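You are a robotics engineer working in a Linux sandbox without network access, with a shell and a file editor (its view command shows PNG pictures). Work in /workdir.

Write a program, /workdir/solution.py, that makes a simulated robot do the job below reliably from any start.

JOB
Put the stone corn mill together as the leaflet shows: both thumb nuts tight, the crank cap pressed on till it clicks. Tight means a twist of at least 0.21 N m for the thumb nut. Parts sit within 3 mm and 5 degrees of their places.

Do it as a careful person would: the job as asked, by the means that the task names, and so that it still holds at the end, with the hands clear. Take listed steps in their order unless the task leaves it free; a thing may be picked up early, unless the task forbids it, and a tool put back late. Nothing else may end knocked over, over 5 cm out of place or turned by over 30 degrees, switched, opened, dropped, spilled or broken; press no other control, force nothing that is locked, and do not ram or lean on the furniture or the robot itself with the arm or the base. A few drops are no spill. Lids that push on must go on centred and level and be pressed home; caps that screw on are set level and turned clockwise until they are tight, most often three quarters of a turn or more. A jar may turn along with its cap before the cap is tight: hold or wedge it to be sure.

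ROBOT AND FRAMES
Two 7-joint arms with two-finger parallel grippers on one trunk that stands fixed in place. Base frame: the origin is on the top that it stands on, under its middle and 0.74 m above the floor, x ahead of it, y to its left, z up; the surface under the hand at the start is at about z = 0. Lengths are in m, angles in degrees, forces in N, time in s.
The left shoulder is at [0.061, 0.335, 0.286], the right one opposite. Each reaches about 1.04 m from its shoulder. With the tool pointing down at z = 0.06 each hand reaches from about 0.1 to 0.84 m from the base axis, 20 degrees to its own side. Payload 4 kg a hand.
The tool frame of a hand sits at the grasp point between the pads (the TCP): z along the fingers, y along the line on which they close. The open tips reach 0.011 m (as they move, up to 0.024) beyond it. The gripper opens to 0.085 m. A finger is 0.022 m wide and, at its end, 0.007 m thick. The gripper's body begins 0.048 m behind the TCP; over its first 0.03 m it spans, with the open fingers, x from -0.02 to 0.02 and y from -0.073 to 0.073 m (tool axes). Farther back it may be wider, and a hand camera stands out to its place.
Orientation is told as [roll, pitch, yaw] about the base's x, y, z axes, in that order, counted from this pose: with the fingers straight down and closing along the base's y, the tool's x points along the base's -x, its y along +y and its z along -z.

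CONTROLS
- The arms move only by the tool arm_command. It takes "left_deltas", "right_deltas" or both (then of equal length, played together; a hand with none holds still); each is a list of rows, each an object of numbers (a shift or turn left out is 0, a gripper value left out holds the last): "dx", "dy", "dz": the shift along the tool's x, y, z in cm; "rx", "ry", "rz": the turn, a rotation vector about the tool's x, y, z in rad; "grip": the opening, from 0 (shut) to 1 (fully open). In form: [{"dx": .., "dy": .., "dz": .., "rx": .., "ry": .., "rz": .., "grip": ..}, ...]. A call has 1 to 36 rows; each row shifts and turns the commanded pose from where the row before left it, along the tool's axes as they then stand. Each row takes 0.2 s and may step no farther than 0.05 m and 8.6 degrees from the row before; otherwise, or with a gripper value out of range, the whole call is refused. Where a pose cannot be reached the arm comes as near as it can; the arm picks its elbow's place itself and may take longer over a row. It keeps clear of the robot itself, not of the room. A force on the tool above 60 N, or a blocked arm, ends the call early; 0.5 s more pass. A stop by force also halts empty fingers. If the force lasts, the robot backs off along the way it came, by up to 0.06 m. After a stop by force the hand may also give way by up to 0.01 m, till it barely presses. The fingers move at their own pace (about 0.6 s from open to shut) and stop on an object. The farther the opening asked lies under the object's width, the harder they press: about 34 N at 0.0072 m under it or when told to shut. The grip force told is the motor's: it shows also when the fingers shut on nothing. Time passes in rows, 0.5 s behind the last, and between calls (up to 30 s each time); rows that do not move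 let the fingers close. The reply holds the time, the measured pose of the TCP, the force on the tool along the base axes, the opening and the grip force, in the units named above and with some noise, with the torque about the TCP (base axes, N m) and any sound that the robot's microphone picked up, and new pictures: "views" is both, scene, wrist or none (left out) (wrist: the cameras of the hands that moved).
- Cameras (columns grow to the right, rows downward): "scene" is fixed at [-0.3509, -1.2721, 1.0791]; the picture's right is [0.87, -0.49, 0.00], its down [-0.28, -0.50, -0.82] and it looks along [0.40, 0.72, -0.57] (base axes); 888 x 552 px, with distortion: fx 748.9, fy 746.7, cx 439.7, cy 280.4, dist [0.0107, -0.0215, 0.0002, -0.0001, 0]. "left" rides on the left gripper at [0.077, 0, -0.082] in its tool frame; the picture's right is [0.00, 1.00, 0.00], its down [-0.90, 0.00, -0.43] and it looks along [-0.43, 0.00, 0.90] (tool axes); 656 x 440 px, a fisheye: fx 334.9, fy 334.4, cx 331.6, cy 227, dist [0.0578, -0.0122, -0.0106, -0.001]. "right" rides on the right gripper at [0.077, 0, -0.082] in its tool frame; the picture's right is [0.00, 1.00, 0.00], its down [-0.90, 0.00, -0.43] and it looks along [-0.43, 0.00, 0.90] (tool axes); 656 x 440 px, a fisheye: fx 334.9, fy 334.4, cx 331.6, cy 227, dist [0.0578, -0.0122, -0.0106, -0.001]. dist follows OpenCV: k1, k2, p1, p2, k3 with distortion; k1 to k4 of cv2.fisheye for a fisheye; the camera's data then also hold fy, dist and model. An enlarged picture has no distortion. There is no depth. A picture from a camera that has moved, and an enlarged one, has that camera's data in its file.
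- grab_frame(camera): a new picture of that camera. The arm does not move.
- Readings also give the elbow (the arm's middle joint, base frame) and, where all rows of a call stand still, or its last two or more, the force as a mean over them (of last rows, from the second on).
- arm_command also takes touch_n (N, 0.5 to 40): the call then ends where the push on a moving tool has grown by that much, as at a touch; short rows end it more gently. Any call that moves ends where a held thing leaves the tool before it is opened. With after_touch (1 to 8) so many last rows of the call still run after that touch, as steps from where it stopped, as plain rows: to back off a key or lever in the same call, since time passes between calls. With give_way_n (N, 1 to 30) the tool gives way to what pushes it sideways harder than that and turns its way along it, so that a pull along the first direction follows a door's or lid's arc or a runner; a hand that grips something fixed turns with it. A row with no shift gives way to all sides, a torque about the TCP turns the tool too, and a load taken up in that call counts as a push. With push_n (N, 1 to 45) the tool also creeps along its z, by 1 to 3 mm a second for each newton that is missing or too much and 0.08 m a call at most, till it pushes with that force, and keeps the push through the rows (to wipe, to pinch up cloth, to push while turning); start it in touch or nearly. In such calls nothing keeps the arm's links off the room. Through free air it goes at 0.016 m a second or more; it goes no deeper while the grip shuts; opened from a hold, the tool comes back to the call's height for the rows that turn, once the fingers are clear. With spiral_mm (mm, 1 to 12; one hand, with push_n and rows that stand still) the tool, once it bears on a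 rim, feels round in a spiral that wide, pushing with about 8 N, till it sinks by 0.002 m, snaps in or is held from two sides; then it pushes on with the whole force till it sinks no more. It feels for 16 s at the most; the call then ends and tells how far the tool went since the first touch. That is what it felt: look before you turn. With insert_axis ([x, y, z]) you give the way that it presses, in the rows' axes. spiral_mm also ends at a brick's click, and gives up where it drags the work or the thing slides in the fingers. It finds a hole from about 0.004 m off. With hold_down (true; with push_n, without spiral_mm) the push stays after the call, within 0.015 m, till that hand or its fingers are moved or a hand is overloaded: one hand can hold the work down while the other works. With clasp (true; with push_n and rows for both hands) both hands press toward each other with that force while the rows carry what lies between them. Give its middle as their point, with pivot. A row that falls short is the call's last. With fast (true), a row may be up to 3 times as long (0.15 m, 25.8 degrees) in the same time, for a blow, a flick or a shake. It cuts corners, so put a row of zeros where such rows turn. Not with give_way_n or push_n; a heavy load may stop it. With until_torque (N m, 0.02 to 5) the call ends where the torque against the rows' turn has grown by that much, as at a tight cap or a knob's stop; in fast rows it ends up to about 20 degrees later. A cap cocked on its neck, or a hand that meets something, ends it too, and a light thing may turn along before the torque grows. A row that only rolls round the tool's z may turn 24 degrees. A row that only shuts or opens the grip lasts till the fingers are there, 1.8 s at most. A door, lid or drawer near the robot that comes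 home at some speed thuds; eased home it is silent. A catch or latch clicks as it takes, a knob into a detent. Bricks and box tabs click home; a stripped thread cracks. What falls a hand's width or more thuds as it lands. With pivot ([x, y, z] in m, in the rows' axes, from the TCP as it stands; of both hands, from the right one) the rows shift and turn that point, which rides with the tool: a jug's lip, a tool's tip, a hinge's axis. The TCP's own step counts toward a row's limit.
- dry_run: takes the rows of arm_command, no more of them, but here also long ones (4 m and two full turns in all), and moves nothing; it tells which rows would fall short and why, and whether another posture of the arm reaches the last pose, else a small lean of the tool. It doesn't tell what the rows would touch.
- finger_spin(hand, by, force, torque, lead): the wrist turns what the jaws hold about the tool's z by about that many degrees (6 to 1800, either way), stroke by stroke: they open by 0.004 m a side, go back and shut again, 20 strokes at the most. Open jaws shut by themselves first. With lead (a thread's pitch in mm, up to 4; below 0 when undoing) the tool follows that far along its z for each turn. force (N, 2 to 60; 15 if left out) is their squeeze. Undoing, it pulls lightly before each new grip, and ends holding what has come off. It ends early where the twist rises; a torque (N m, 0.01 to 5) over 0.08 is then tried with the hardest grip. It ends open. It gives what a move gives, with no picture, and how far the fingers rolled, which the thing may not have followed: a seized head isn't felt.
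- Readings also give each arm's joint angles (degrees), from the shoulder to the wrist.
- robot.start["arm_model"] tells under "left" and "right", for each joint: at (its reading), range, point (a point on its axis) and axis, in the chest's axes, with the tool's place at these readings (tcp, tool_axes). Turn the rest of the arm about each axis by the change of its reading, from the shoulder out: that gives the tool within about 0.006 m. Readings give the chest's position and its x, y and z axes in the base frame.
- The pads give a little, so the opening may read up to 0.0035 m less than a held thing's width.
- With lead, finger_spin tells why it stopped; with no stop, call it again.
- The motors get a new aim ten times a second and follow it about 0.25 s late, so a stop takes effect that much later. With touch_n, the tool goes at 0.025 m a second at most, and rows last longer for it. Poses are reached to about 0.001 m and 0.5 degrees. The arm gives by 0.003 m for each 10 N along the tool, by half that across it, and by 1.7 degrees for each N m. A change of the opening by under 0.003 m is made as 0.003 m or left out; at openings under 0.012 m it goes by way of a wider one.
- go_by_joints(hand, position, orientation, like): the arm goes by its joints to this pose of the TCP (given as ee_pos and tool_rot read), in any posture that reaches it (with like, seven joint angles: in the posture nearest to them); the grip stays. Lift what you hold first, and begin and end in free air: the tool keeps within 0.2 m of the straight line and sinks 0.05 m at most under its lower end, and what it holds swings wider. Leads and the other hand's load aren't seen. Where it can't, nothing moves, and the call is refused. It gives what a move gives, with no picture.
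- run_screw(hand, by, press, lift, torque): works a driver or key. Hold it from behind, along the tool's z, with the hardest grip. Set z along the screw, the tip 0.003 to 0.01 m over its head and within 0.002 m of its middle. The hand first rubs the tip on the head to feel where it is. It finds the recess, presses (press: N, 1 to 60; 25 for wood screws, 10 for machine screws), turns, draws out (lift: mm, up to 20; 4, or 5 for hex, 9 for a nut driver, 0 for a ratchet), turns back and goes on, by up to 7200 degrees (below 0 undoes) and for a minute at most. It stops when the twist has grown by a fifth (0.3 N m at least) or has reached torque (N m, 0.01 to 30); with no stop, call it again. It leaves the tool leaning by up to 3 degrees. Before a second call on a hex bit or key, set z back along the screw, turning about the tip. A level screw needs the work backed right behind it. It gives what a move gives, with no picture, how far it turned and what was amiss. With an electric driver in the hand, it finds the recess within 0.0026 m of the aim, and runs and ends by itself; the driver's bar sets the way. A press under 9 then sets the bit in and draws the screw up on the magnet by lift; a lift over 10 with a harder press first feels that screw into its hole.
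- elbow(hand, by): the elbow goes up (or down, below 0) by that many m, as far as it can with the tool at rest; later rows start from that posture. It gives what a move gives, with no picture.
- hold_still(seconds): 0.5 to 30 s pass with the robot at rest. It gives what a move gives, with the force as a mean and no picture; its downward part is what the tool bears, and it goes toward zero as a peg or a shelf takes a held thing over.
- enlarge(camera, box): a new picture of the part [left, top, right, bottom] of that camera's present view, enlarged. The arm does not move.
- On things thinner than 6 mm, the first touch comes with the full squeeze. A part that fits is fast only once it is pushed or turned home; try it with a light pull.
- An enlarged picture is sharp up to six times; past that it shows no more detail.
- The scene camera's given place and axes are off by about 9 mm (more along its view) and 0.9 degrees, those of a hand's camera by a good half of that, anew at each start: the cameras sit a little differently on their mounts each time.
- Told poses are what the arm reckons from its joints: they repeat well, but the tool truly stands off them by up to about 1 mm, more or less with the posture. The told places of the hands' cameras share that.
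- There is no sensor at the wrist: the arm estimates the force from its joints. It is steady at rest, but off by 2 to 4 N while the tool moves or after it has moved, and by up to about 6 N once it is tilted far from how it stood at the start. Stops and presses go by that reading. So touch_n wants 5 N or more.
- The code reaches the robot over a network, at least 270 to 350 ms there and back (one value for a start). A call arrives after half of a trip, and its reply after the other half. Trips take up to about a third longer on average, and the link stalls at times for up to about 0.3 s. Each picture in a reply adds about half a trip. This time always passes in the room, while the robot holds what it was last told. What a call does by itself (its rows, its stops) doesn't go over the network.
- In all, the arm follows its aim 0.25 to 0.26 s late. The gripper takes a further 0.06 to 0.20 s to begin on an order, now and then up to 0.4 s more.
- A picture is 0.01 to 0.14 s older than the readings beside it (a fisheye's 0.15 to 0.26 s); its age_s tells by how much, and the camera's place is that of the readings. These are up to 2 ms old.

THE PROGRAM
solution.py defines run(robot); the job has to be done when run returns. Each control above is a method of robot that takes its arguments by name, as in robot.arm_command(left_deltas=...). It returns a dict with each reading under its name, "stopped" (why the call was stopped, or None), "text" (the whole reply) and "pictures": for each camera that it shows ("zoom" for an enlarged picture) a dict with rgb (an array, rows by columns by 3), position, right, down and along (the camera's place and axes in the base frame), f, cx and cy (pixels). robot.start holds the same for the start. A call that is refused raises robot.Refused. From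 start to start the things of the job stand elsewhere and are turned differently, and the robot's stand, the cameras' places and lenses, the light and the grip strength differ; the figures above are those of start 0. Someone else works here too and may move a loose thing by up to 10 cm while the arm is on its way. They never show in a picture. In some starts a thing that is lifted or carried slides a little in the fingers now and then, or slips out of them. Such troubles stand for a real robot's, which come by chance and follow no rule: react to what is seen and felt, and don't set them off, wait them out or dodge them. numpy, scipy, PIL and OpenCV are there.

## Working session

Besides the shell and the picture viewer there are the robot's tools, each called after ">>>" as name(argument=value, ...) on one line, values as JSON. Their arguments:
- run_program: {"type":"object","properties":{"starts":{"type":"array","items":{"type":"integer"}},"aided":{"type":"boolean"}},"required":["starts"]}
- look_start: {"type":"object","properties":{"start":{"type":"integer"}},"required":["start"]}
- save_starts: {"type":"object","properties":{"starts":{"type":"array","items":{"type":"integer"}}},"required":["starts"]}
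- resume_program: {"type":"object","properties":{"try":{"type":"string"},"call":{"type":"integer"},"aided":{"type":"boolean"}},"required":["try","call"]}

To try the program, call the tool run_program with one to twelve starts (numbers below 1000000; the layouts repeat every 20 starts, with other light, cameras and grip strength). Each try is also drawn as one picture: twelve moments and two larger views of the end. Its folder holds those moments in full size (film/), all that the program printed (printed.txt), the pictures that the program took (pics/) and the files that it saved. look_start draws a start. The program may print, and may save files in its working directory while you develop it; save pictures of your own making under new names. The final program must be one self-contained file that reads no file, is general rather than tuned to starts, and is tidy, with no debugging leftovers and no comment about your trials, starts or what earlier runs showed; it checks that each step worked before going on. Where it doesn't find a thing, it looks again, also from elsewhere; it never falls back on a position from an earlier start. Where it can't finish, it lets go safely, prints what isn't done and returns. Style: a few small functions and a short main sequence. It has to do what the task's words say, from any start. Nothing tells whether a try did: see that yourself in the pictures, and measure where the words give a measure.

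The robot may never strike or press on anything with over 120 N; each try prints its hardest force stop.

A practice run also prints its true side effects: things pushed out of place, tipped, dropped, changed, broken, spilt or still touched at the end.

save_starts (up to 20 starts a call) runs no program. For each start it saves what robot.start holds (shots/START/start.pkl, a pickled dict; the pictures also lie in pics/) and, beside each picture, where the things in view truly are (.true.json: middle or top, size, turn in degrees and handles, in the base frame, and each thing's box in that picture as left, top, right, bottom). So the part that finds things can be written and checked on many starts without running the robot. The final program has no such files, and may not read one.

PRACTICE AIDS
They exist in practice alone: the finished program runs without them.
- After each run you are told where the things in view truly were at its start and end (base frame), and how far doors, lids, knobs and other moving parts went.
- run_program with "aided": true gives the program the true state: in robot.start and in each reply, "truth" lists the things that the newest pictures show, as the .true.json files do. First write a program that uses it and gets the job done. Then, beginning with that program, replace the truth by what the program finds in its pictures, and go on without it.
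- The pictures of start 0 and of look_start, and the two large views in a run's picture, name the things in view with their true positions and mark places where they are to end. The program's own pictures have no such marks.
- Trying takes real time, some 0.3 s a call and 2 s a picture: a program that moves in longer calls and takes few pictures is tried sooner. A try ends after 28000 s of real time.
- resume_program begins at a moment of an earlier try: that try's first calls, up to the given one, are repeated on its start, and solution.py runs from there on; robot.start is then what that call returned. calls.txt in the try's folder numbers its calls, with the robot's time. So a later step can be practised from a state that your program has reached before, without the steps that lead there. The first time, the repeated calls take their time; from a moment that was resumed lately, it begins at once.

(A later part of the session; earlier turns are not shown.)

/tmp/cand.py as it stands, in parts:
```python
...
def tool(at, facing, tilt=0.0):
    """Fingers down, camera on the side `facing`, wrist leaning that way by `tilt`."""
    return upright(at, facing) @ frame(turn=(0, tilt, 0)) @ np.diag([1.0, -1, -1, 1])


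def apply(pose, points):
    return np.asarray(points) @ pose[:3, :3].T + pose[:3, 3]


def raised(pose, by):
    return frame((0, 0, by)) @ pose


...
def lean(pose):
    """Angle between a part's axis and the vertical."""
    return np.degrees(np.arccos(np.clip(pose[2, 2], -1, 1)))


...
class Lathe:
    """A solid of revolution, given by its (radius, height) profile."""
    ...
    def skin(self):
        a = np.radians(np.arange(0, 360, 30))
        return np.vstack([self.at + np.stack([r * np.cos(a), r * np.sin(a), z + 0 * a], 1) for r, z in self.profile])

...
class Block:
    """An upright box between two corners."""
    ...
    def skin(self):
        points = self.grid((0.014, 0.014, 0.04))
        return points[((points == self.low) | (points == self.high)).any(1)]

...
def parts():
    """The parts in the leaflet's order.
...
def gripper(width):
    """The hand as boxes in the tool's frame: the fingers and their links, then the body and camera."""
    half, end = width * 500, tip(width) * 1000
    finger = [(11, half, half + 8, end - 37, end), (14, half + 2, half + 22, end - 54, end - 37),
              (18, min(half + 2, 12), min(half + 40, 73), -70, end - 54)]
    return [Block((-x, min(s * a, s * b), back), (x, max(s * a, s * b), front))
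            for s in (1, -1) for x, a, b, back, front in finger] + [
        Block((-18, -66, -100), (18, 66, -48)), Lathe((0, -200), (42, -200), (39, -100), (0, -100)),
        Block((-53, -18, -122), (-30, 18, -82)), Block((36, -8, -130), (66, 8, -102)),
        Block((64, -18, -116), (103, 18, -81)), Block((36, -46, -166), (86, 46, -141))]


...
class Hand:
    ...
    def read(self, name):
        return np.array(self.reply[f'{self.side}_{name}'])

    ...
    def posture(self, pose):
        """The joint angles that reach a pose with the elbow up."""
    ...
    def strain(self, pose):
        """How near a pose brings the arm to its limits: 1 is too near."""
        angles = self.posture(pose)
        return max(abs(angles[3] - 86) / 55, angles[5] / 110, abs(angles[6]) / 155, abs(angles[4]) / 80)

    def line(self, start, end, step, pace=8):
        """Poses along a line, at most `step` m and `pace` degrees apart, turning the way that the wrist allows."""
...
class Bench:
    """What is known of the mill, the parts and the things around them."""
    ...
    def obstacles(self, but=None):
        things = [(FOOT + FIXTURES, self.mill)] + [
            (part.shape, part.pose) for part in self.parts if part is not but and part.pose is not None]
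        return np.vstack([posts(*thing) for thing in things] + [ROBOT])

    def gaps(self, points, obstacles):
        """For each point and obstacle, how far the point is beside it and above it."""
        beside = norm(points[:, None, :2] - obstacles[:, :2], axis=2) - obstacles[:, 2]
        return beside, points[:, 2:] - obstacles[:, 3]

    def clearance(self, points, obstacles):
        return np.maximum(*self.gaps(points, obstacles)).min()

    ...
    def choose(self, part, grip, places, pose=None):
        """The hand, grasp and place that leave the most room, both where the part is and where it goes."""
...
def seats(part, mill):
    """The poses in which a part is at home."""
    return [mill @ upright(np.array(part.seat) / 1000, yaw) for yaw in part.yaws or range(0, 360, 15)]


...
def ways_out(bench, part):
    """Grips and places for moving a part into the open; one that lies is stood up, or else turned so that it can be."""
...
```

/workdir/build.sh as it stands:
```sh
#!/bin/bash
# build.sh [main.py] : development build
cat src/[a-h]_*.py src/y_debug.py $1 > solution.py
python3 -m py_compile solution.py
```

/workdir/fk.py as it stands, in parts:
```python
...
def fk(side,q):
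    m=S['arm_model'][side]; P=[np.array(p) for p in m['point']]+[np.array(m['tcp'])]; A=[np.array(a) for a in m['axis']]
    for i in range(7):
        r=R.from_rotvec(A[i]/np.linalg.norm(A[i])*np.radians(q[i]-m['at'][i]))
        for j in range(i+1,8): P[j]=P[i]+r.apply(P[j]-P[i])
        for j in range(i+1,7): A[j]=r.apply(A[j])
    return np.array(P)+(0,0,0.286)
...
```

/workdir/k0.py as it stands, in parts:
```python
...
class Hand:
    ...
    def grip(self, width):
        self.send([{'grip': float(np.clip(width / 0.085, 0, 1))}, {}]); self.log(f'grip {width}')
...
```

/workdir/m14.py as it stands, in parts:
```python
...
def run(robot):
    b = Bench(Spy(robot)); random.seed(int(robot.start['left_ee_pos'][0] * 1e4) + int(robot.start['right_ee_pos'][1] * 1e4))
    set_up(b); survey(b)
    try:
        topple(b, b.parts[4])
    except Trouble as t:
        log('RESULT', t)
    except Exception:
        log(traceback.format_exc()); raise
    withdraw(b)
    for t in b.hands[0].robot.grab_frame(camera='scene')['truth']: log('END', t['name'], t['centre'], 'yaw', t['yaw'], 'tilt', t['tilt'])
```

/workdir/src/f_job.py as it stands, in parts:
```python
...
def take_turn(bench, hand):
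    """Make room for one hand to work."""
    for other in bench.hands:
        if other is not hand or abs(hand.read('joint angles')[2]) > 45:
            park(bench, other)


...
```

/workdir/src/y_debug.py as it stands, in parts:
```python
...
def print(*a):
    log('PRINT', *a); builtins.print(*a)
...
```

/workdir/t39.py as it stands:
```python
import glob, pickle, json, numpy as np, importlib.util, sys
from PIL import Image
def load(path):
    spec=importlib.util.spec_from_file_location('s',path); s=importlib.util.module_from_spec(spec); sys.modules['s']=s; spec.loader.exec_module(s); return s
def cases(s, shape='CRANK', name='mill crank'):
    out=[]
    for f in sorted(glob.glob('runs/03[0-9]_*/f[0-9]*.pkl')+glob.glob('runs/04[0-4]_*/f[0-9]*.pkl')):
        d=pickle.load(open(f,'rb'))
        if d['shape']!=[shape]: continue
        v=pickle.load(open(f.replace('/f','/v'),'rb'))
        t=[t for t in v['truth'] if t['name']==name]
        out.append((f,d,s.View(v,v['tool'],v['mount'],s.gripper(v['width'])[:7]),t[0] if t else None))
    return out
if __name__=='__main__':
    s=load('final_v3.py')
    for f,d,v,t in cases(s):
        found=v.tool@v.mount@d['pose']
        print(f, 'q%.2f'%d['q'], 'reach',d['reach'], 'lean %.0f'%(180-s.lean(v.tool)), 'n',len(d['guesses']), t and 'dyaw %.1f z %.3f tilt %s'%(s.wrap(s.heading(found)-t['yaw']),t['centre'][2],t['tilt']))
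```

View /workdir/runs/048_start561/film.png

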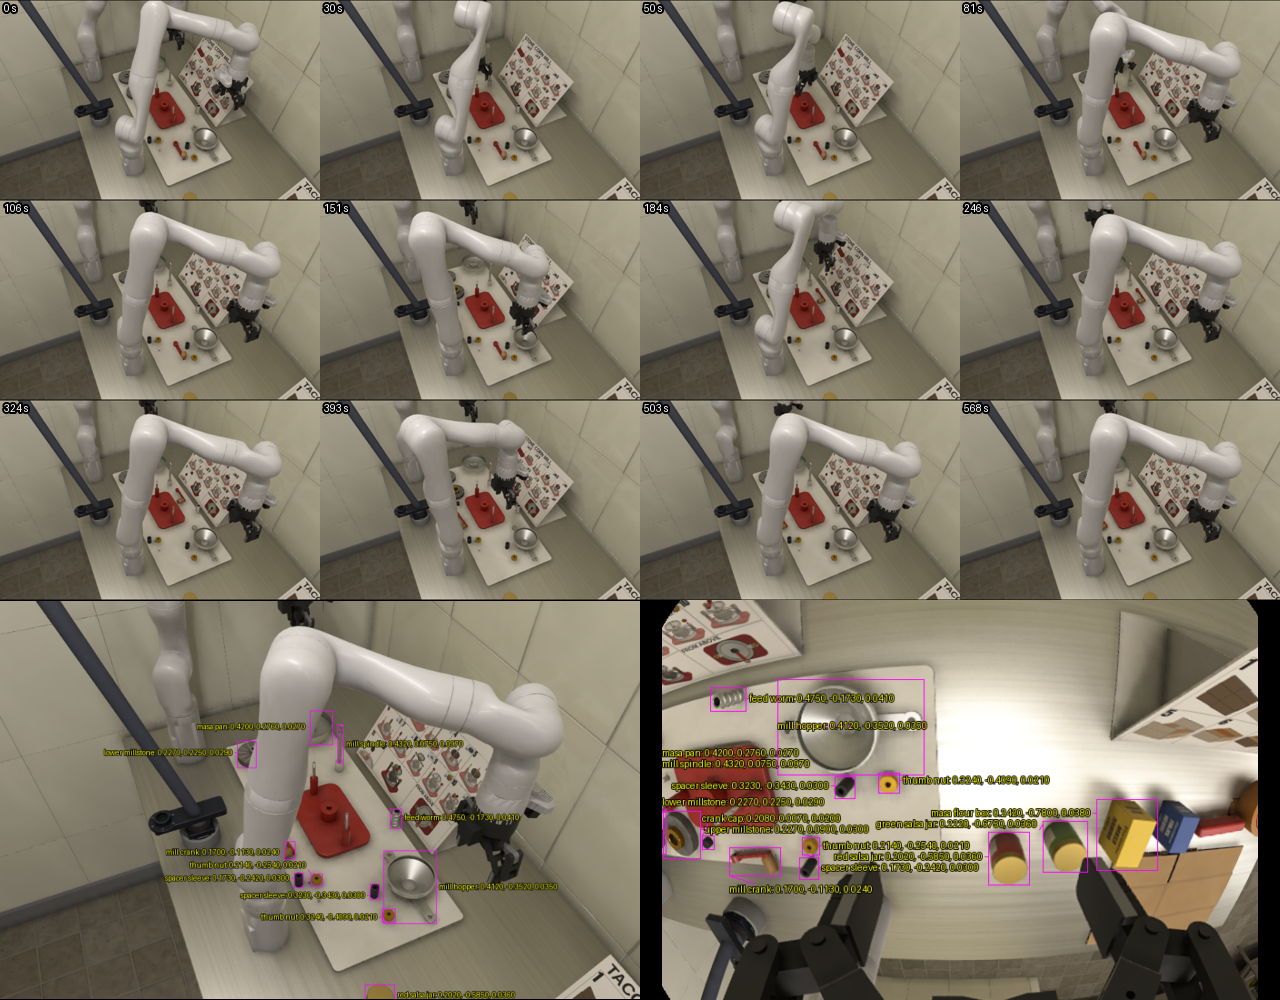

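```bash
cd /workdir && ls runs/048_start561/film; cat t46.py; cat fk.py | head -40
```

```text
00_0s.png
01_30s.png
02_50s.png
03_81s.png
04_106s.png
05_151s.png
06_184s.png
07_246s.png
08_324s.png
09_393s.png
10_503s.png
11_568s.png
from t39 import *
import time,os
s=load('/tmp/cand.py')
from s import *
def V(D,n,mount=MOUNT,w=0.085):
    j=json.load(open(D+n+'.json')); cam=np.eye(4); cam[:3,:3]=Rotation.from_matrix(np.array([j['right'],j['down'],j['along']]).T).as_matrix(); cam[:3,3]=j['position']
    j['rgb']=np.array(Image.open(D+n+'.png').convert('RGB'))
    return View(j,cam@inv(MOUNT),mount,gripper(w)[:7])
def rebuild(run,foot,cap):
    D=f'runs/{run}/pics/'; names=sorted(f[:-4] for f in os.listdir(D) if f.endswith('.png') and not f.startswith('000'))
    class R: pass
    r=R(); r.start={'pictures':{h:V(D,'000_'+h).lens for h in ('left','right')}}
    for h in ('left','right'): r.start.update({h+'_ee_pos':[0.4,0,0.3],h+'_tool_rot':[0,0,0]})
    b=Bench(r)
    for hand,N in zip(b.hands[::-1],(names[2:13],names[13:24])):
        views=[]; mount=MOUNT; mill=upright((*foot,0.012))
        for g in (N[:1],N[1:3],N[3:6],N[6:8],N[8:]):
            views+=[V(D,n) for n in g]
            values,q=fit(FOOT, views, lambda v, view: inv(view.tool @ mount @ frame(v[:3], v[3:6])) @ mill @ upright((*v[6:8], 0), v[8]), [0.005] * 3 + [0.6] * 3 + [0.01, 0.01, 3], 0.015)
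            mount, mill = mount @ frame(values[:3], values[3:6]), mill @ upright((*values[6:8], 0), values[8])
        hand.mount,hand.mill=mount,mill; b.mill=mill; print(hand.side,q)
    for p in b.parts[:10]: p.pose=seats(p,b.mill)[0]; p.home=True
    b.parts[11].pose=upright((*cap,0.012))
    return b,D,names
if __name__=='__main__':
    run,foot,cap,first,true={'0':('047_start551',(0.372,0.01),(0.228,-0.185),439,((0.324,-0.212),37)),'1':('045_start521',(0.322,-0.09),(0.208,0.007),475,((0.239,-0.344),-81))}[sys.argv[1]]
    b,D,names=rebuild(run,foot,cap); M={h.side:h.mount for h in b.hands}
    N=[n for n in names if int(n[:3])>=first and 'zoom' not in n][:12]
    views=[V(D,n,M[n[4:]]) for n in N]; c=b.parts[10]; t=time.time()
    P=b.fallen(c,np.array(true[0]),views); print('time',time.time()-t,true)
    for p in P: print(apply(p,(0.041,0,0.022)).round(3),round(heading(p)),round(lean(p)),p[2,1].round())
    c.pose=P[0]
    pickle.dump(dict(calls=0,mill=b.mill,poses=[(p.pose,p.home) for p in b.parts],hands=[(h.mount,h.mill) for h in b.hands],lens=[h.lens.lens for h in b.hands]),open(f'/workdir/state_{run}.pkl','wb'))
    Z=[n for n in names if int(n[:3])>=first and 'zoom' in n][0]
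    class H:
        def look(h,*a): return V(D,Z,M['right'],0.038)
    t=time.time(); p=locate(H(),CRANK,P[0]); print(Z,time.time()-t,p is not None and (apply(p,(0.041,0,0.022)).round(4),heading(p)))
    t=time.time()
    for g,places in ways_out(b,c):
        pl=b.choose(c,g,lambda h:places); print(g.tilts,len(places),pl and (pl[0].side,'take',pl[0].posture(c.pose@pl[1]).round(),'put',pl[0].posture(pl[2]@pl[1]).round(),pl[2][:3,3].round(3),round(heading(pl[2]))),time.time()-t)
import pickle, numpy as np
from scipy.spatial.transform import Rotation as R
S=pickle.load(open('shots/13/start.pkl','rb'))
def fk(side,q):
    m=S['arm_model'][side]; P=[np.array(p) for p in m['point']]+[np.array(m['tcp'])]; A=[np.array(a) for a in m['axis']]
    for i in range(7):
        r=R.from_rotvec(A[i]/np.linalg.norm(A[i])*np.radians(q[i]-m['at'][i]))
        for j in range(i+1,8): P[j]=P[i]+r.apply(P[j]-P[i])
        for j in range(i+1,7): A[j]=r.apply(A[j])
    return np.array(P)+(0,0,0.286)
if __name__=='__main__':
    np.set_printoptions(precision=3,suppress=True)
    print(fk('left',[-24,19,26,110,-21,86,-14]))
```

```bash
cd /workdir && python3 -c "
from fk import *
np.set_printoptions(precision=3,suppress=True)
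print(fk('left',[31,76,-45,63,-6,84,122]))
print(fk('left',[91,50,-9,93,45,56,43]))
"; cat t47.py; cat t39.py | head -30; grep -h "^#" runs/048_start56[579]/log.txt runs/048_start571/log.txt | awk '{print}' | grep -o "q\[[^]]*\]" | python3 -c "
import sys,numpy as np
Q=np.array([eval(l[1:]) for l in sys.stdin]); print(Q.min(0),Q.max(0))"; grep -n "PRINT\|RESULT\|=====" runs/048_start56[579]/log.txt runs/048_start571/log.txt
```

```text
[[ 0.06   0.33   0.158]
 [ 0.063  0.335  0.286]
 [ 0.241  0.235  0.337]
 [ 0.413  0.126  0.392]
 [ 0.448 -0.053  0.292]
 [ 0.467 -0.143  0.239]
 [ 0.322 -0.145  0.155]
 [ 0.2   -0.147  0.084]]
[[ 0.06   0.33   0.158]
 [ 0.065  0.33   0.286]
 [ 0.069  0.169  0.421]
 [ 0.06   0.008  0.557]
 [ 0.019 -0.114  0.394]
 [ 0.001 -0.177  0.31 ]
 [ 0.084 -0.165  0.165]
 [ 0.155 -0.155  0.042]]
from t39 import *
import time,random,re
s=load('/tmp/cand.py')
from s import *
def bench_of(path):
    S=pickle.load(open(path,'rb'))
    class R: pass
    r=R(); r.start={'pictures':dict(zip(('left','right'),S['lens']))}
    for h in ('left','right'): r.start.update({h+'_ee_pos':[0.4,0,0.3],h+'_tool_rot':[0,0,0]})
    b=Bench(r); b.mill=S['mill']
    for p,x in zip(b.parts,S['poses']): p.pose,p.home=x
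    for h,x in zip(b.hands,S['hands']): h.mount,h.mill=x
    return b
if sys.argv[1]=='0':
    b=bench_of('state_047_start551.pkl'); c=b.parts[10]; t=time.time()
    for g,places in ways_out(b,c):
        pl=b.choose(c,g,lambda h:places); print(g.tilts,len(places),pl and (pl[0].side,'take',pl[0].posture(c.pose@pl[1]).round(),'put',pl[0].posture(pl[2]@pl[1]).round(),pl[2][:3,3].round(3),round(heading(pl[2]))),time.time()-t)
else:
  for d in sorted(glob.glob('runs/043_*'))[int(sys.argv[1])-1::2]:
    bench=bench_of(sorted(glob.glob(d+'/state_*.pkl'),key=lambda f:int(re.findall(r'(\d+)\.pkl',f)[0]))[0]); part=bench.parts[10]
    keep = part.pose; part.pose = keep @ frame(turn=(90, 0, 0)); spots = bench.free_places(part, 10); part.pose = keep
    ob, pts = bench.obstacles(but=part), skin(part.shape); plan = None
    places = [s @ frame((0, 0, 0.014), (r, 0, 0)) for s in spots for r in (50, -50)]
    places = [p for p in places if bench.clearance(apply(p, pts), ob) > 0.02]; random.shuffle(places)
    grip = Grip((82, 0, 26), 26, (25, -25), (90, 270))
    for k in range(0, len(places), 4):
        plan = bench.choose(part, grip, lambda hand: places[k:k + 4])
        if plan: break
    print(d,len(places),plan and (plan[0].side,plan[2][:3,3].round(3),round(heading(plan[2]))),flush=True)
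import glob, pickle, json, numpy as np, importlib.util, sys
from PIL import Image
def load(path):
    spec=importlib.util.spec_from_file_location('s',path); s=importlib.util.module_from_spec(spec); sys.modules['s']=s; spec.loader.exec_module(s); return s
def cases(s, shape='CRANK', name='mill crank'):
    out=[]
    for f in sorted(glob.glob('runs/03[0-9]_*/f[0-9]*.pkl')+glob.glob('runs/04[0-4]_*/f[0-9]*.pkl')):
        d=pickle.load(open(f,'rb'))
        if d['shape']!=[shape]: continue
        v=pickle.load(open(f.replace('/f','/v'),'rb'))
        t=[t for t in v['truth'] if t['name']==name]
        out.append((f,d,s.View(v,v['tool'],v['mount'],s.gripper(v['width'])[:7]),t[0] if t else None))
    return out
if __name__=='__main__':
    s=load('final_v3.py')
    for f,d,v,t in cases(s):
        found=v.tool@v.mount@d['pose']
        print(f, 'q%.2f'%d['q'], 'reach',d['reach'], 'lean %.0f'%(180-s.lean(v.tool)), 'n',len(d['guesses']), t and 'dyaw %.1f z %.3f tilt %s'%(s.wrap(s.heading(found)-t['yaw']),t['centre'][2],t['tilt']))
[ -65   -8  -68   56  -78   14 -138] [ 88  77  58 141  86  92 106]
runs/048_start565/log.txt:49:    ===== trial crank
runs/048_start565/log.txt:61:PRINT toppled (forced)
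runs/048_start565/log.txt:64:    ===== recover crank
runs/048_start565/log.txt:94:    ===== trial crank
runs/048_start565/log.txt:103:PRINT the crank is not in the fingers
runs/048_start565/log.txt:131:    ===== trial crank
runs/048_start565/log.txt:164:RESULT crank taken in its proper grip
runs/048_start567/log.txt:48:    ===== trial crank
runs/048_start567/log.txt:60:PRINT toppled (forced)
runs/048_start567/log.txt:63:    ===== recover crank
runs/048_start567/log.txt:92:    ===== trial crank
runs/048_start567/log.txt:101:PRINT the crank is not in the fingers
runs/048_start567/log.txt:129:    ===== trial crank
runs/048_start567/log.txt:162:RESULT crank taken in its proper grip
runs/048_start569/log.txt:49:    ===== trial crank
runs/048_start569/log.txt:61:PRINT toppled (forced)
runs/048_start569/log.txt:64:    ===== recover crank
runs/048_start569/log.txt:92:    ===== trial crank
runs/048_start569/log.txt:98:PRINT the crank is not where it was
runs/048_start569/log.txt:127:    ===== trial crank
runs/048_start569/log.txt:160:RESULT crank taken in its proper grip
runs/048_start571/log.txt:48:    ===== trial crank
runs/048_start571/log.txt:60:PRINT toppled (forced)
runs/048_start571/log.txt:63:    ===== recover crank
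runs/048_start571/log.txt:91:    ===== trial crank
runs/048_start571/log.txt:97:PRINT the crank is not where it was
runs/048_start571/log.txt:125:    ===== trial crank
runs/048_start571/log.txt:149:PRINT the crank is not in the fingers
runs/048_start571/log.txt:156:    ===== trial crank
runs/048_start571/log.txt:158:PRINT there is no way to take the crank
runs/048_start571/log.txt:165:    ===== trial crank
runs/048_start571/log.txt:170:PRINT the crank is not where it was
runs/048_start571/log.txt:179:    ===== recover crank
runs/048_start571/log.txt:248:    ===== trial crank
runs/048_start571/log.txt:250:PRINT the crank was not found
runs/048_start571/log.txt:279:    ===== trial crank
runs/048_start571/log.txt:331:RESULT crank taken in its proper grip
```

```bash
cd /workdir && cp -r src src_bak9 && python3 - <<'E'
import re
p='src/d_hand.py'; s=open(p).read()
old="""        Block((-18, -66, -100), (18, 66, -48)), Lathe((0, -200), (42, -200), (39, -100), (0, -100)),
"""
new="""        Block((-18, -66, -100), (18, 66, -48)), Lathe(*[(42, -z) for z in range(125, 326, 25)], (39, -100)),
"""
assert old in s; s=s.replace(old,new).replace("the fingers and their links, then the body and camera.","the fingers and their links, then the body, wrist and camera.")
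open(p,'w').write(s)
p='src/f_job.py'; s=open(p).read()
old="""        if other is not hand or abs(hand.read('joint angles')[2]) > 45:
"""
new="""        if other is not hand or abs(hand.read('joint angles')[2]) > 45 or hand.strain(hand.pose) > 1:
"""
assert old in s; s=s.replace(old,new); open(p,'w').write(s)
E
cat src/[a-h]_*.py | grep -v '^ *note(' > /tmp/cand.py
cat src_bak9/[a-h]_*.py | grep -v '^ *note(' > /tmp/old.py
cat > t48.py <<'E'
from t39 import *
import re,time
N=load('/tmp/cand.py'); O=load('/tmp/old.py')
def bench_of(m,path):
    S=pickle.load(open(path,'rb'))
    class R: pass
    r=R(); r.start={'pictures':dict(zip(('left','right'),S['lens']))}
    for h in ('left','right'): r.start.update({h+'_ee_pos':[0.4,0,0.3],h+'_tool_rot':[0,0,0]})
    b=m.Bench(r); b.mill=S['mill']
    for p,x in zip(b.parts,S['poses']): p.pose,p.home=x
    for h,x in zip(b.hands,S['hands']): h.mount,h.mill=x
    return b
def height(m,b,hand,start,goal,width,but=None):
    ob=b.obstacles(but=but); pts=m.skin(m.gripper(width)); h=0
    for pose in [start]+hand.line(start,goal,0.02):
        beside,above=b.gaps(m.apply(pose,pts),ob); h=max(h,pose[2,3]+0.03-above[beside<0.015].min(initial=1))
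    return h
if __name__=='__main__':
    dirs={}
    for d in sorted(glob.glob('runs/03[0-9]_*')+glob.glob('runs/04[0-4]_*')):
        fs=sorted(glob.glob(d+'/state_*.pkl'),key=lambda f:int(re.findall(r'(\d+)\.pkl',f)[0]) if re.findall(r'(\d+)\.pkl',f) else 0)
        if fs and all(x[0] is not None and not x[1] for x in pickle.load(open(fs[0],'rb'))['poses']): dirs.setdefault(int(d.split('start')[1])%20,fs[0])
    k,n=int(sys.argv[1]),int(sys.argv[2])
    for lay in sorted(dirs)[k::n]:
        B=[bench_of(m,dirs[lay]) for m in (O,N)]; out=[]
        for i in range(12):
            R=[]
            for m,b in zip((O,N),B):
                part=b.parts[i]; t=time.time(); pl=b.choose(part,part.grip,lambda h:m.seats(part,h.mill)); t=time.time()-t
                if pl:
                    hand,hold,seat=pl; rest=m.tool((0.40, hand.sign * 0.40 - 0.08 + 0.5 * b.mill[1, 3], 0.34), 0); w=part.grip.width/1000
                    hs=(height(m,b,hand,rest,m.raised(part.pose@hold,0.06),w+0.012),height(m,b,hand,m.raised(part.pose@hold,0.02),m.raised(seat@hold,part.entry/1000+0.03),w,part),height(m,b,hand,m.raised(seat@hold,part.entry/1000+0.03),rest,w+0.012,part))
                    R.append((hand.side,np.round(hold,4).tolist(),np.round(seat,4).tolist(),np.round(hs,3).tolist()))
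                else: R.append(None)
                part.pose,part.home=m.seats(part,b.mill)[0],True
            if R[0]!=R[1]: out.append((B[0].parts[i].name,R[0] and R[1] and R[0][:3]==R[1][:3],R[0] and R[0][::3],R[1] and R[1][::3]))
        print(lay,out,flush=True)
E
nproc; for k in 0 1 2 3; do OMP_NUM_THREADS=1 timeout 400 python3 t48.py $k 4 > /tmp/o$k.txt 2>&1 & done; wait; cat /tmp/o[0-3].txt
```

```text
2
0 []
4 []
8 []
12 [('upper stone', False, ('left', [0.143, 0.252, 0.25]), ('left', [0.098, 0.252, 0.25]))]
16 []
1 []
5 []
9 []
13 []
17 []
2 []
6 []
10 []
14 []
18 []
3 []
7 []
11 []
15 []
19 []
```

```bash
cd /workdir && python3 - <<'E'
p='src/d_hand.py'; s=open(p).read()
old="""        Block((-18, -66, -100), (18, 66, -48)), Lathe(*[(42, -z) for z in range(125, 326, 25)], (39, -100)),
"""
new="""        Block((-18, -66, -100), (18, 66, -48)),
        Lathe((0, -100), (39, -100), *[(42, -z) for z in range(125, 326, 25)], (0, -325)),
"""
assert old in s; open(p,'w').write(s.replace(old,new))
E
cat src/[a-h]_*.py | grep -v '^ *note(' > /tmp/cand.py
cat > t49.py <<'E'
from t48 import *
np.set_printoptions(precision=3,suppress=True)
for path in ('runs/048_start560/state_206.pkl','runs/048_start561/state_166.pkl','runs/048_start565/state_*','runs/048_start567/state_*','runs/048_start569/state_*','state_047_start551.pkl','state_045_start521.pkl'):
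    fs=sorted(glob.glob(path),key=lambda f:int(re.findall(r'(\d+)\.pkl',f)[0]))
    for m in (O,N):
        b=bench_of(m,fs[-1]); c=b.parts[10]; t=time.time()
        for g,places in m.ways_out(b,c):
            pl=b.choose(c,g,lambda h:places)
            if pl:
                hand,hold,place=pl; grasp=c.pose@hold; pts=m.skin(m.gripper(0.038))
                own=m.apply(hold,pts); dense=np.vstack([s.skin() for s in m.CRANK]); d=np.linalg.norm(own[:,None]-dense,axis=2).min()
                print(fs[-1],m is N,g.tilts,hand.side,'take',hand.posture(grasp).round(),'put',hand.posture(place@hold).round(),place[:3,3].round(3),'lean',round(180-m.lean(grasp)),round(180-m.lean(place@hold)),'self',round(d*1000,1),'room',round(1000*b.clearance(m.apply(grasp,N.skin(N.gripper(0.038))),b.obstacles(but=c))),round(1000*b.clearance(m.apply(place@hold,N.skin(N.gripper(0.038))),b.obstacles(but=c))),round(time.time()-t),flush=True); break
        else: print(fs[-1],m is N,'no way',round(time.time()-t))
E
timeout 500 python3 t49.py
```

```text
runs/048_start560/state_206.pkl False (40, 50, -40, -50, -60) left take [  66.   55.    0.   86.   63.   42. -120.] put [78. 58.  0. 87.  9. 85.  7.] [0.252 0.06  0.012] lean 40 50 self 9.4 room 2 34 9
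runs/048_start560/state_206.pkl True (40, 50, -40, -50, -60) left take [  66.   55.    0.   86.   63.   42. -120.] put [78. 58.  0. 87.  9. 85.  7.] [0.252 0.06  0.012] lean 40 50 self 9.4 room 2 34 9
runs/048_start561/state_166.pkl False (40, 50, -40, -50, -60) left take [95. 50.  0. 91. 36. 55. 47.] put [ 50.  72.   0.  61. -41.  94. 146.] [ 0.182 -0.07   0.012] lean 30 60 self 9.5 room 20 -1 9
runs/048_start561/state_166.pkl True (40, 50, -40, -50, -60) left take [95. 50.  0. 91. 36. 55. 47.] put [ 48.  70.   0.  65. -40.  93. 148.] [ 0.182 -0.05   0.012] lean 30 60 self 9.5 room 20 5 10
runs/048_start565/state_116.pkl False (40, 50, -40, -50, -60) right take [-13.  43.   0. 111. -46.  43. -39.] put [  42.   67.    0.   73.   40.   89. -152.] [ 0.412 -0.22   0.012] lean 30 60 self 9.5 room 4 22 9
runs/048_start565/state_116.pkl True (40, 50, -40, -50, -60) right take [-13.  43.   0. 111. -46.  43. -39.] put [  42.   67.    0.   73.   40.   89. -152.] [ 0.412 -0.22   0.012] lean 30 60 self 9.5 room 4 22 9
runs/048_start567/state_114.pkl False (40, 50, -40, -50, -60) right take [-17.  41.   0. 118. -48.  41. -32.] put [  41.   66.    0.   77.   41.   87. -153.] [ 0.41  -0.24   0.012] lean 30 60 self 9.5 room 4 26 9
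runs/048_start567/state_114.pkl True (40, 50, -40, -50, -60) right take [-17.  41.   0. 118. -48.  41. -32.] put [  41.   66.    0.   77.   41.   87. -153.] [ 0.41  -0.24   0.012] lean 30 60 self 9.5 room 4 26 9
runs/048_start569/state_112.pkl False (40, 50, -40, -50, -60) right take [ 23.  44.   0. 109.  12.  56.  11.] put [  55.   61.    0.   94.   68.   67. -153.] [ 0.492 -0.18   0.012] lean 30 60 self 9.5 room 4 1 9
runs/048_start569/state_112.pkl True (40, 50, -40, -50, -60) right take [ 23.  44.   0. 109.  12.  56.  11.] put [  59.   62.    0.   89.   63.   70. -150.] [ 0.472 -0.14   0.012] lean 30 60 self 9.5 room 4 3 9
state_047_start551.pkl False (40, 50, -40, -50, -60) right take [ -2.  41.   0. 118. -37.  45. -26.] put [  42.   67.    0.   75.   40.   88. -153.] [ 0.411 -0.23   0.012] lean 30 60 self 9.5 room 51 22 9
state_047_start551.pkl True (40, 50, -40, -50, -60) right take [ -2.  41.   0. 118. -37.  45. -26.] put [  42.   67.    0.   75.   40.   88. -153.] [ 0.411 -0.23   0.012] lean 30 60 self 9.5 room 51 22 9
state_045_start521.pkl False no way 10
state_045_start521.pkl True no way 10
```

```bash
cd /workdir && sed -e 's/        topple(b, b.parts\[4\])/        topple(b, b.parts[4]); topple(b, b.parts[5])/' m14.py > m16.py && grep -n "topple(b" m13.py m16.py && diff m13.py m14.py; ./build.sh m16.py
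```

```text
m13.py:2:def topple(b, part):
m13.py:26:        topple(b, b.parts[4]); topple(b, b.parts[5])
m16.py:11:def topple(b, part):
m16.py:34:        topple(b, b.parts[4]); topple(b, b.parts[5])
0a1,9
> 
> def persist(bench, part):
>     for mishaps in range(3):
>         try:
>             if follow_up(bench, part, leads(bench, part) if mishaps else [part.pose]):
>                 return
>         except Trouble as trouble:
>             print(trouble)
>     raise Trouble(f'gave up on the {part.name}')
9,12c18,20
<             hand.go(raised(hand.aim, 0.025), step=0.01)
<             side = random.choice((1, -1)) if part.name != 'crank' else 0
<             if side: hand.move(hand.aim @ frame(turn=(0, side * 38, 0)))
<             else: hand.move(raised(hand.aim, 0.06) @ frame(turn=(40, 0, 0)))
---
>             hand.go(raised(hand.aim, 0.02), step=0.01)
>             sides = sorted((1, -1), key=lambda s: hand.strain(aloft(hand.aim @ frame(turn=(0, s * 30, 0)))))
>             hand.move(hand.aim @ frame(turn=(0, sides[0] * 30, 0)))
26,29c34
<         topple(b, b.parts[4]); topple(b, b.parts[5])
<         for part in b.parts[:4]:
<             DROP[0] = part.name != 'spindle'
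<             persist(b, part); log('RESULT', part.name, 'home')
---
>         topple(b, b.parts[4])
34c39
<     let_go(b)
---
>     withdraw(b)
```

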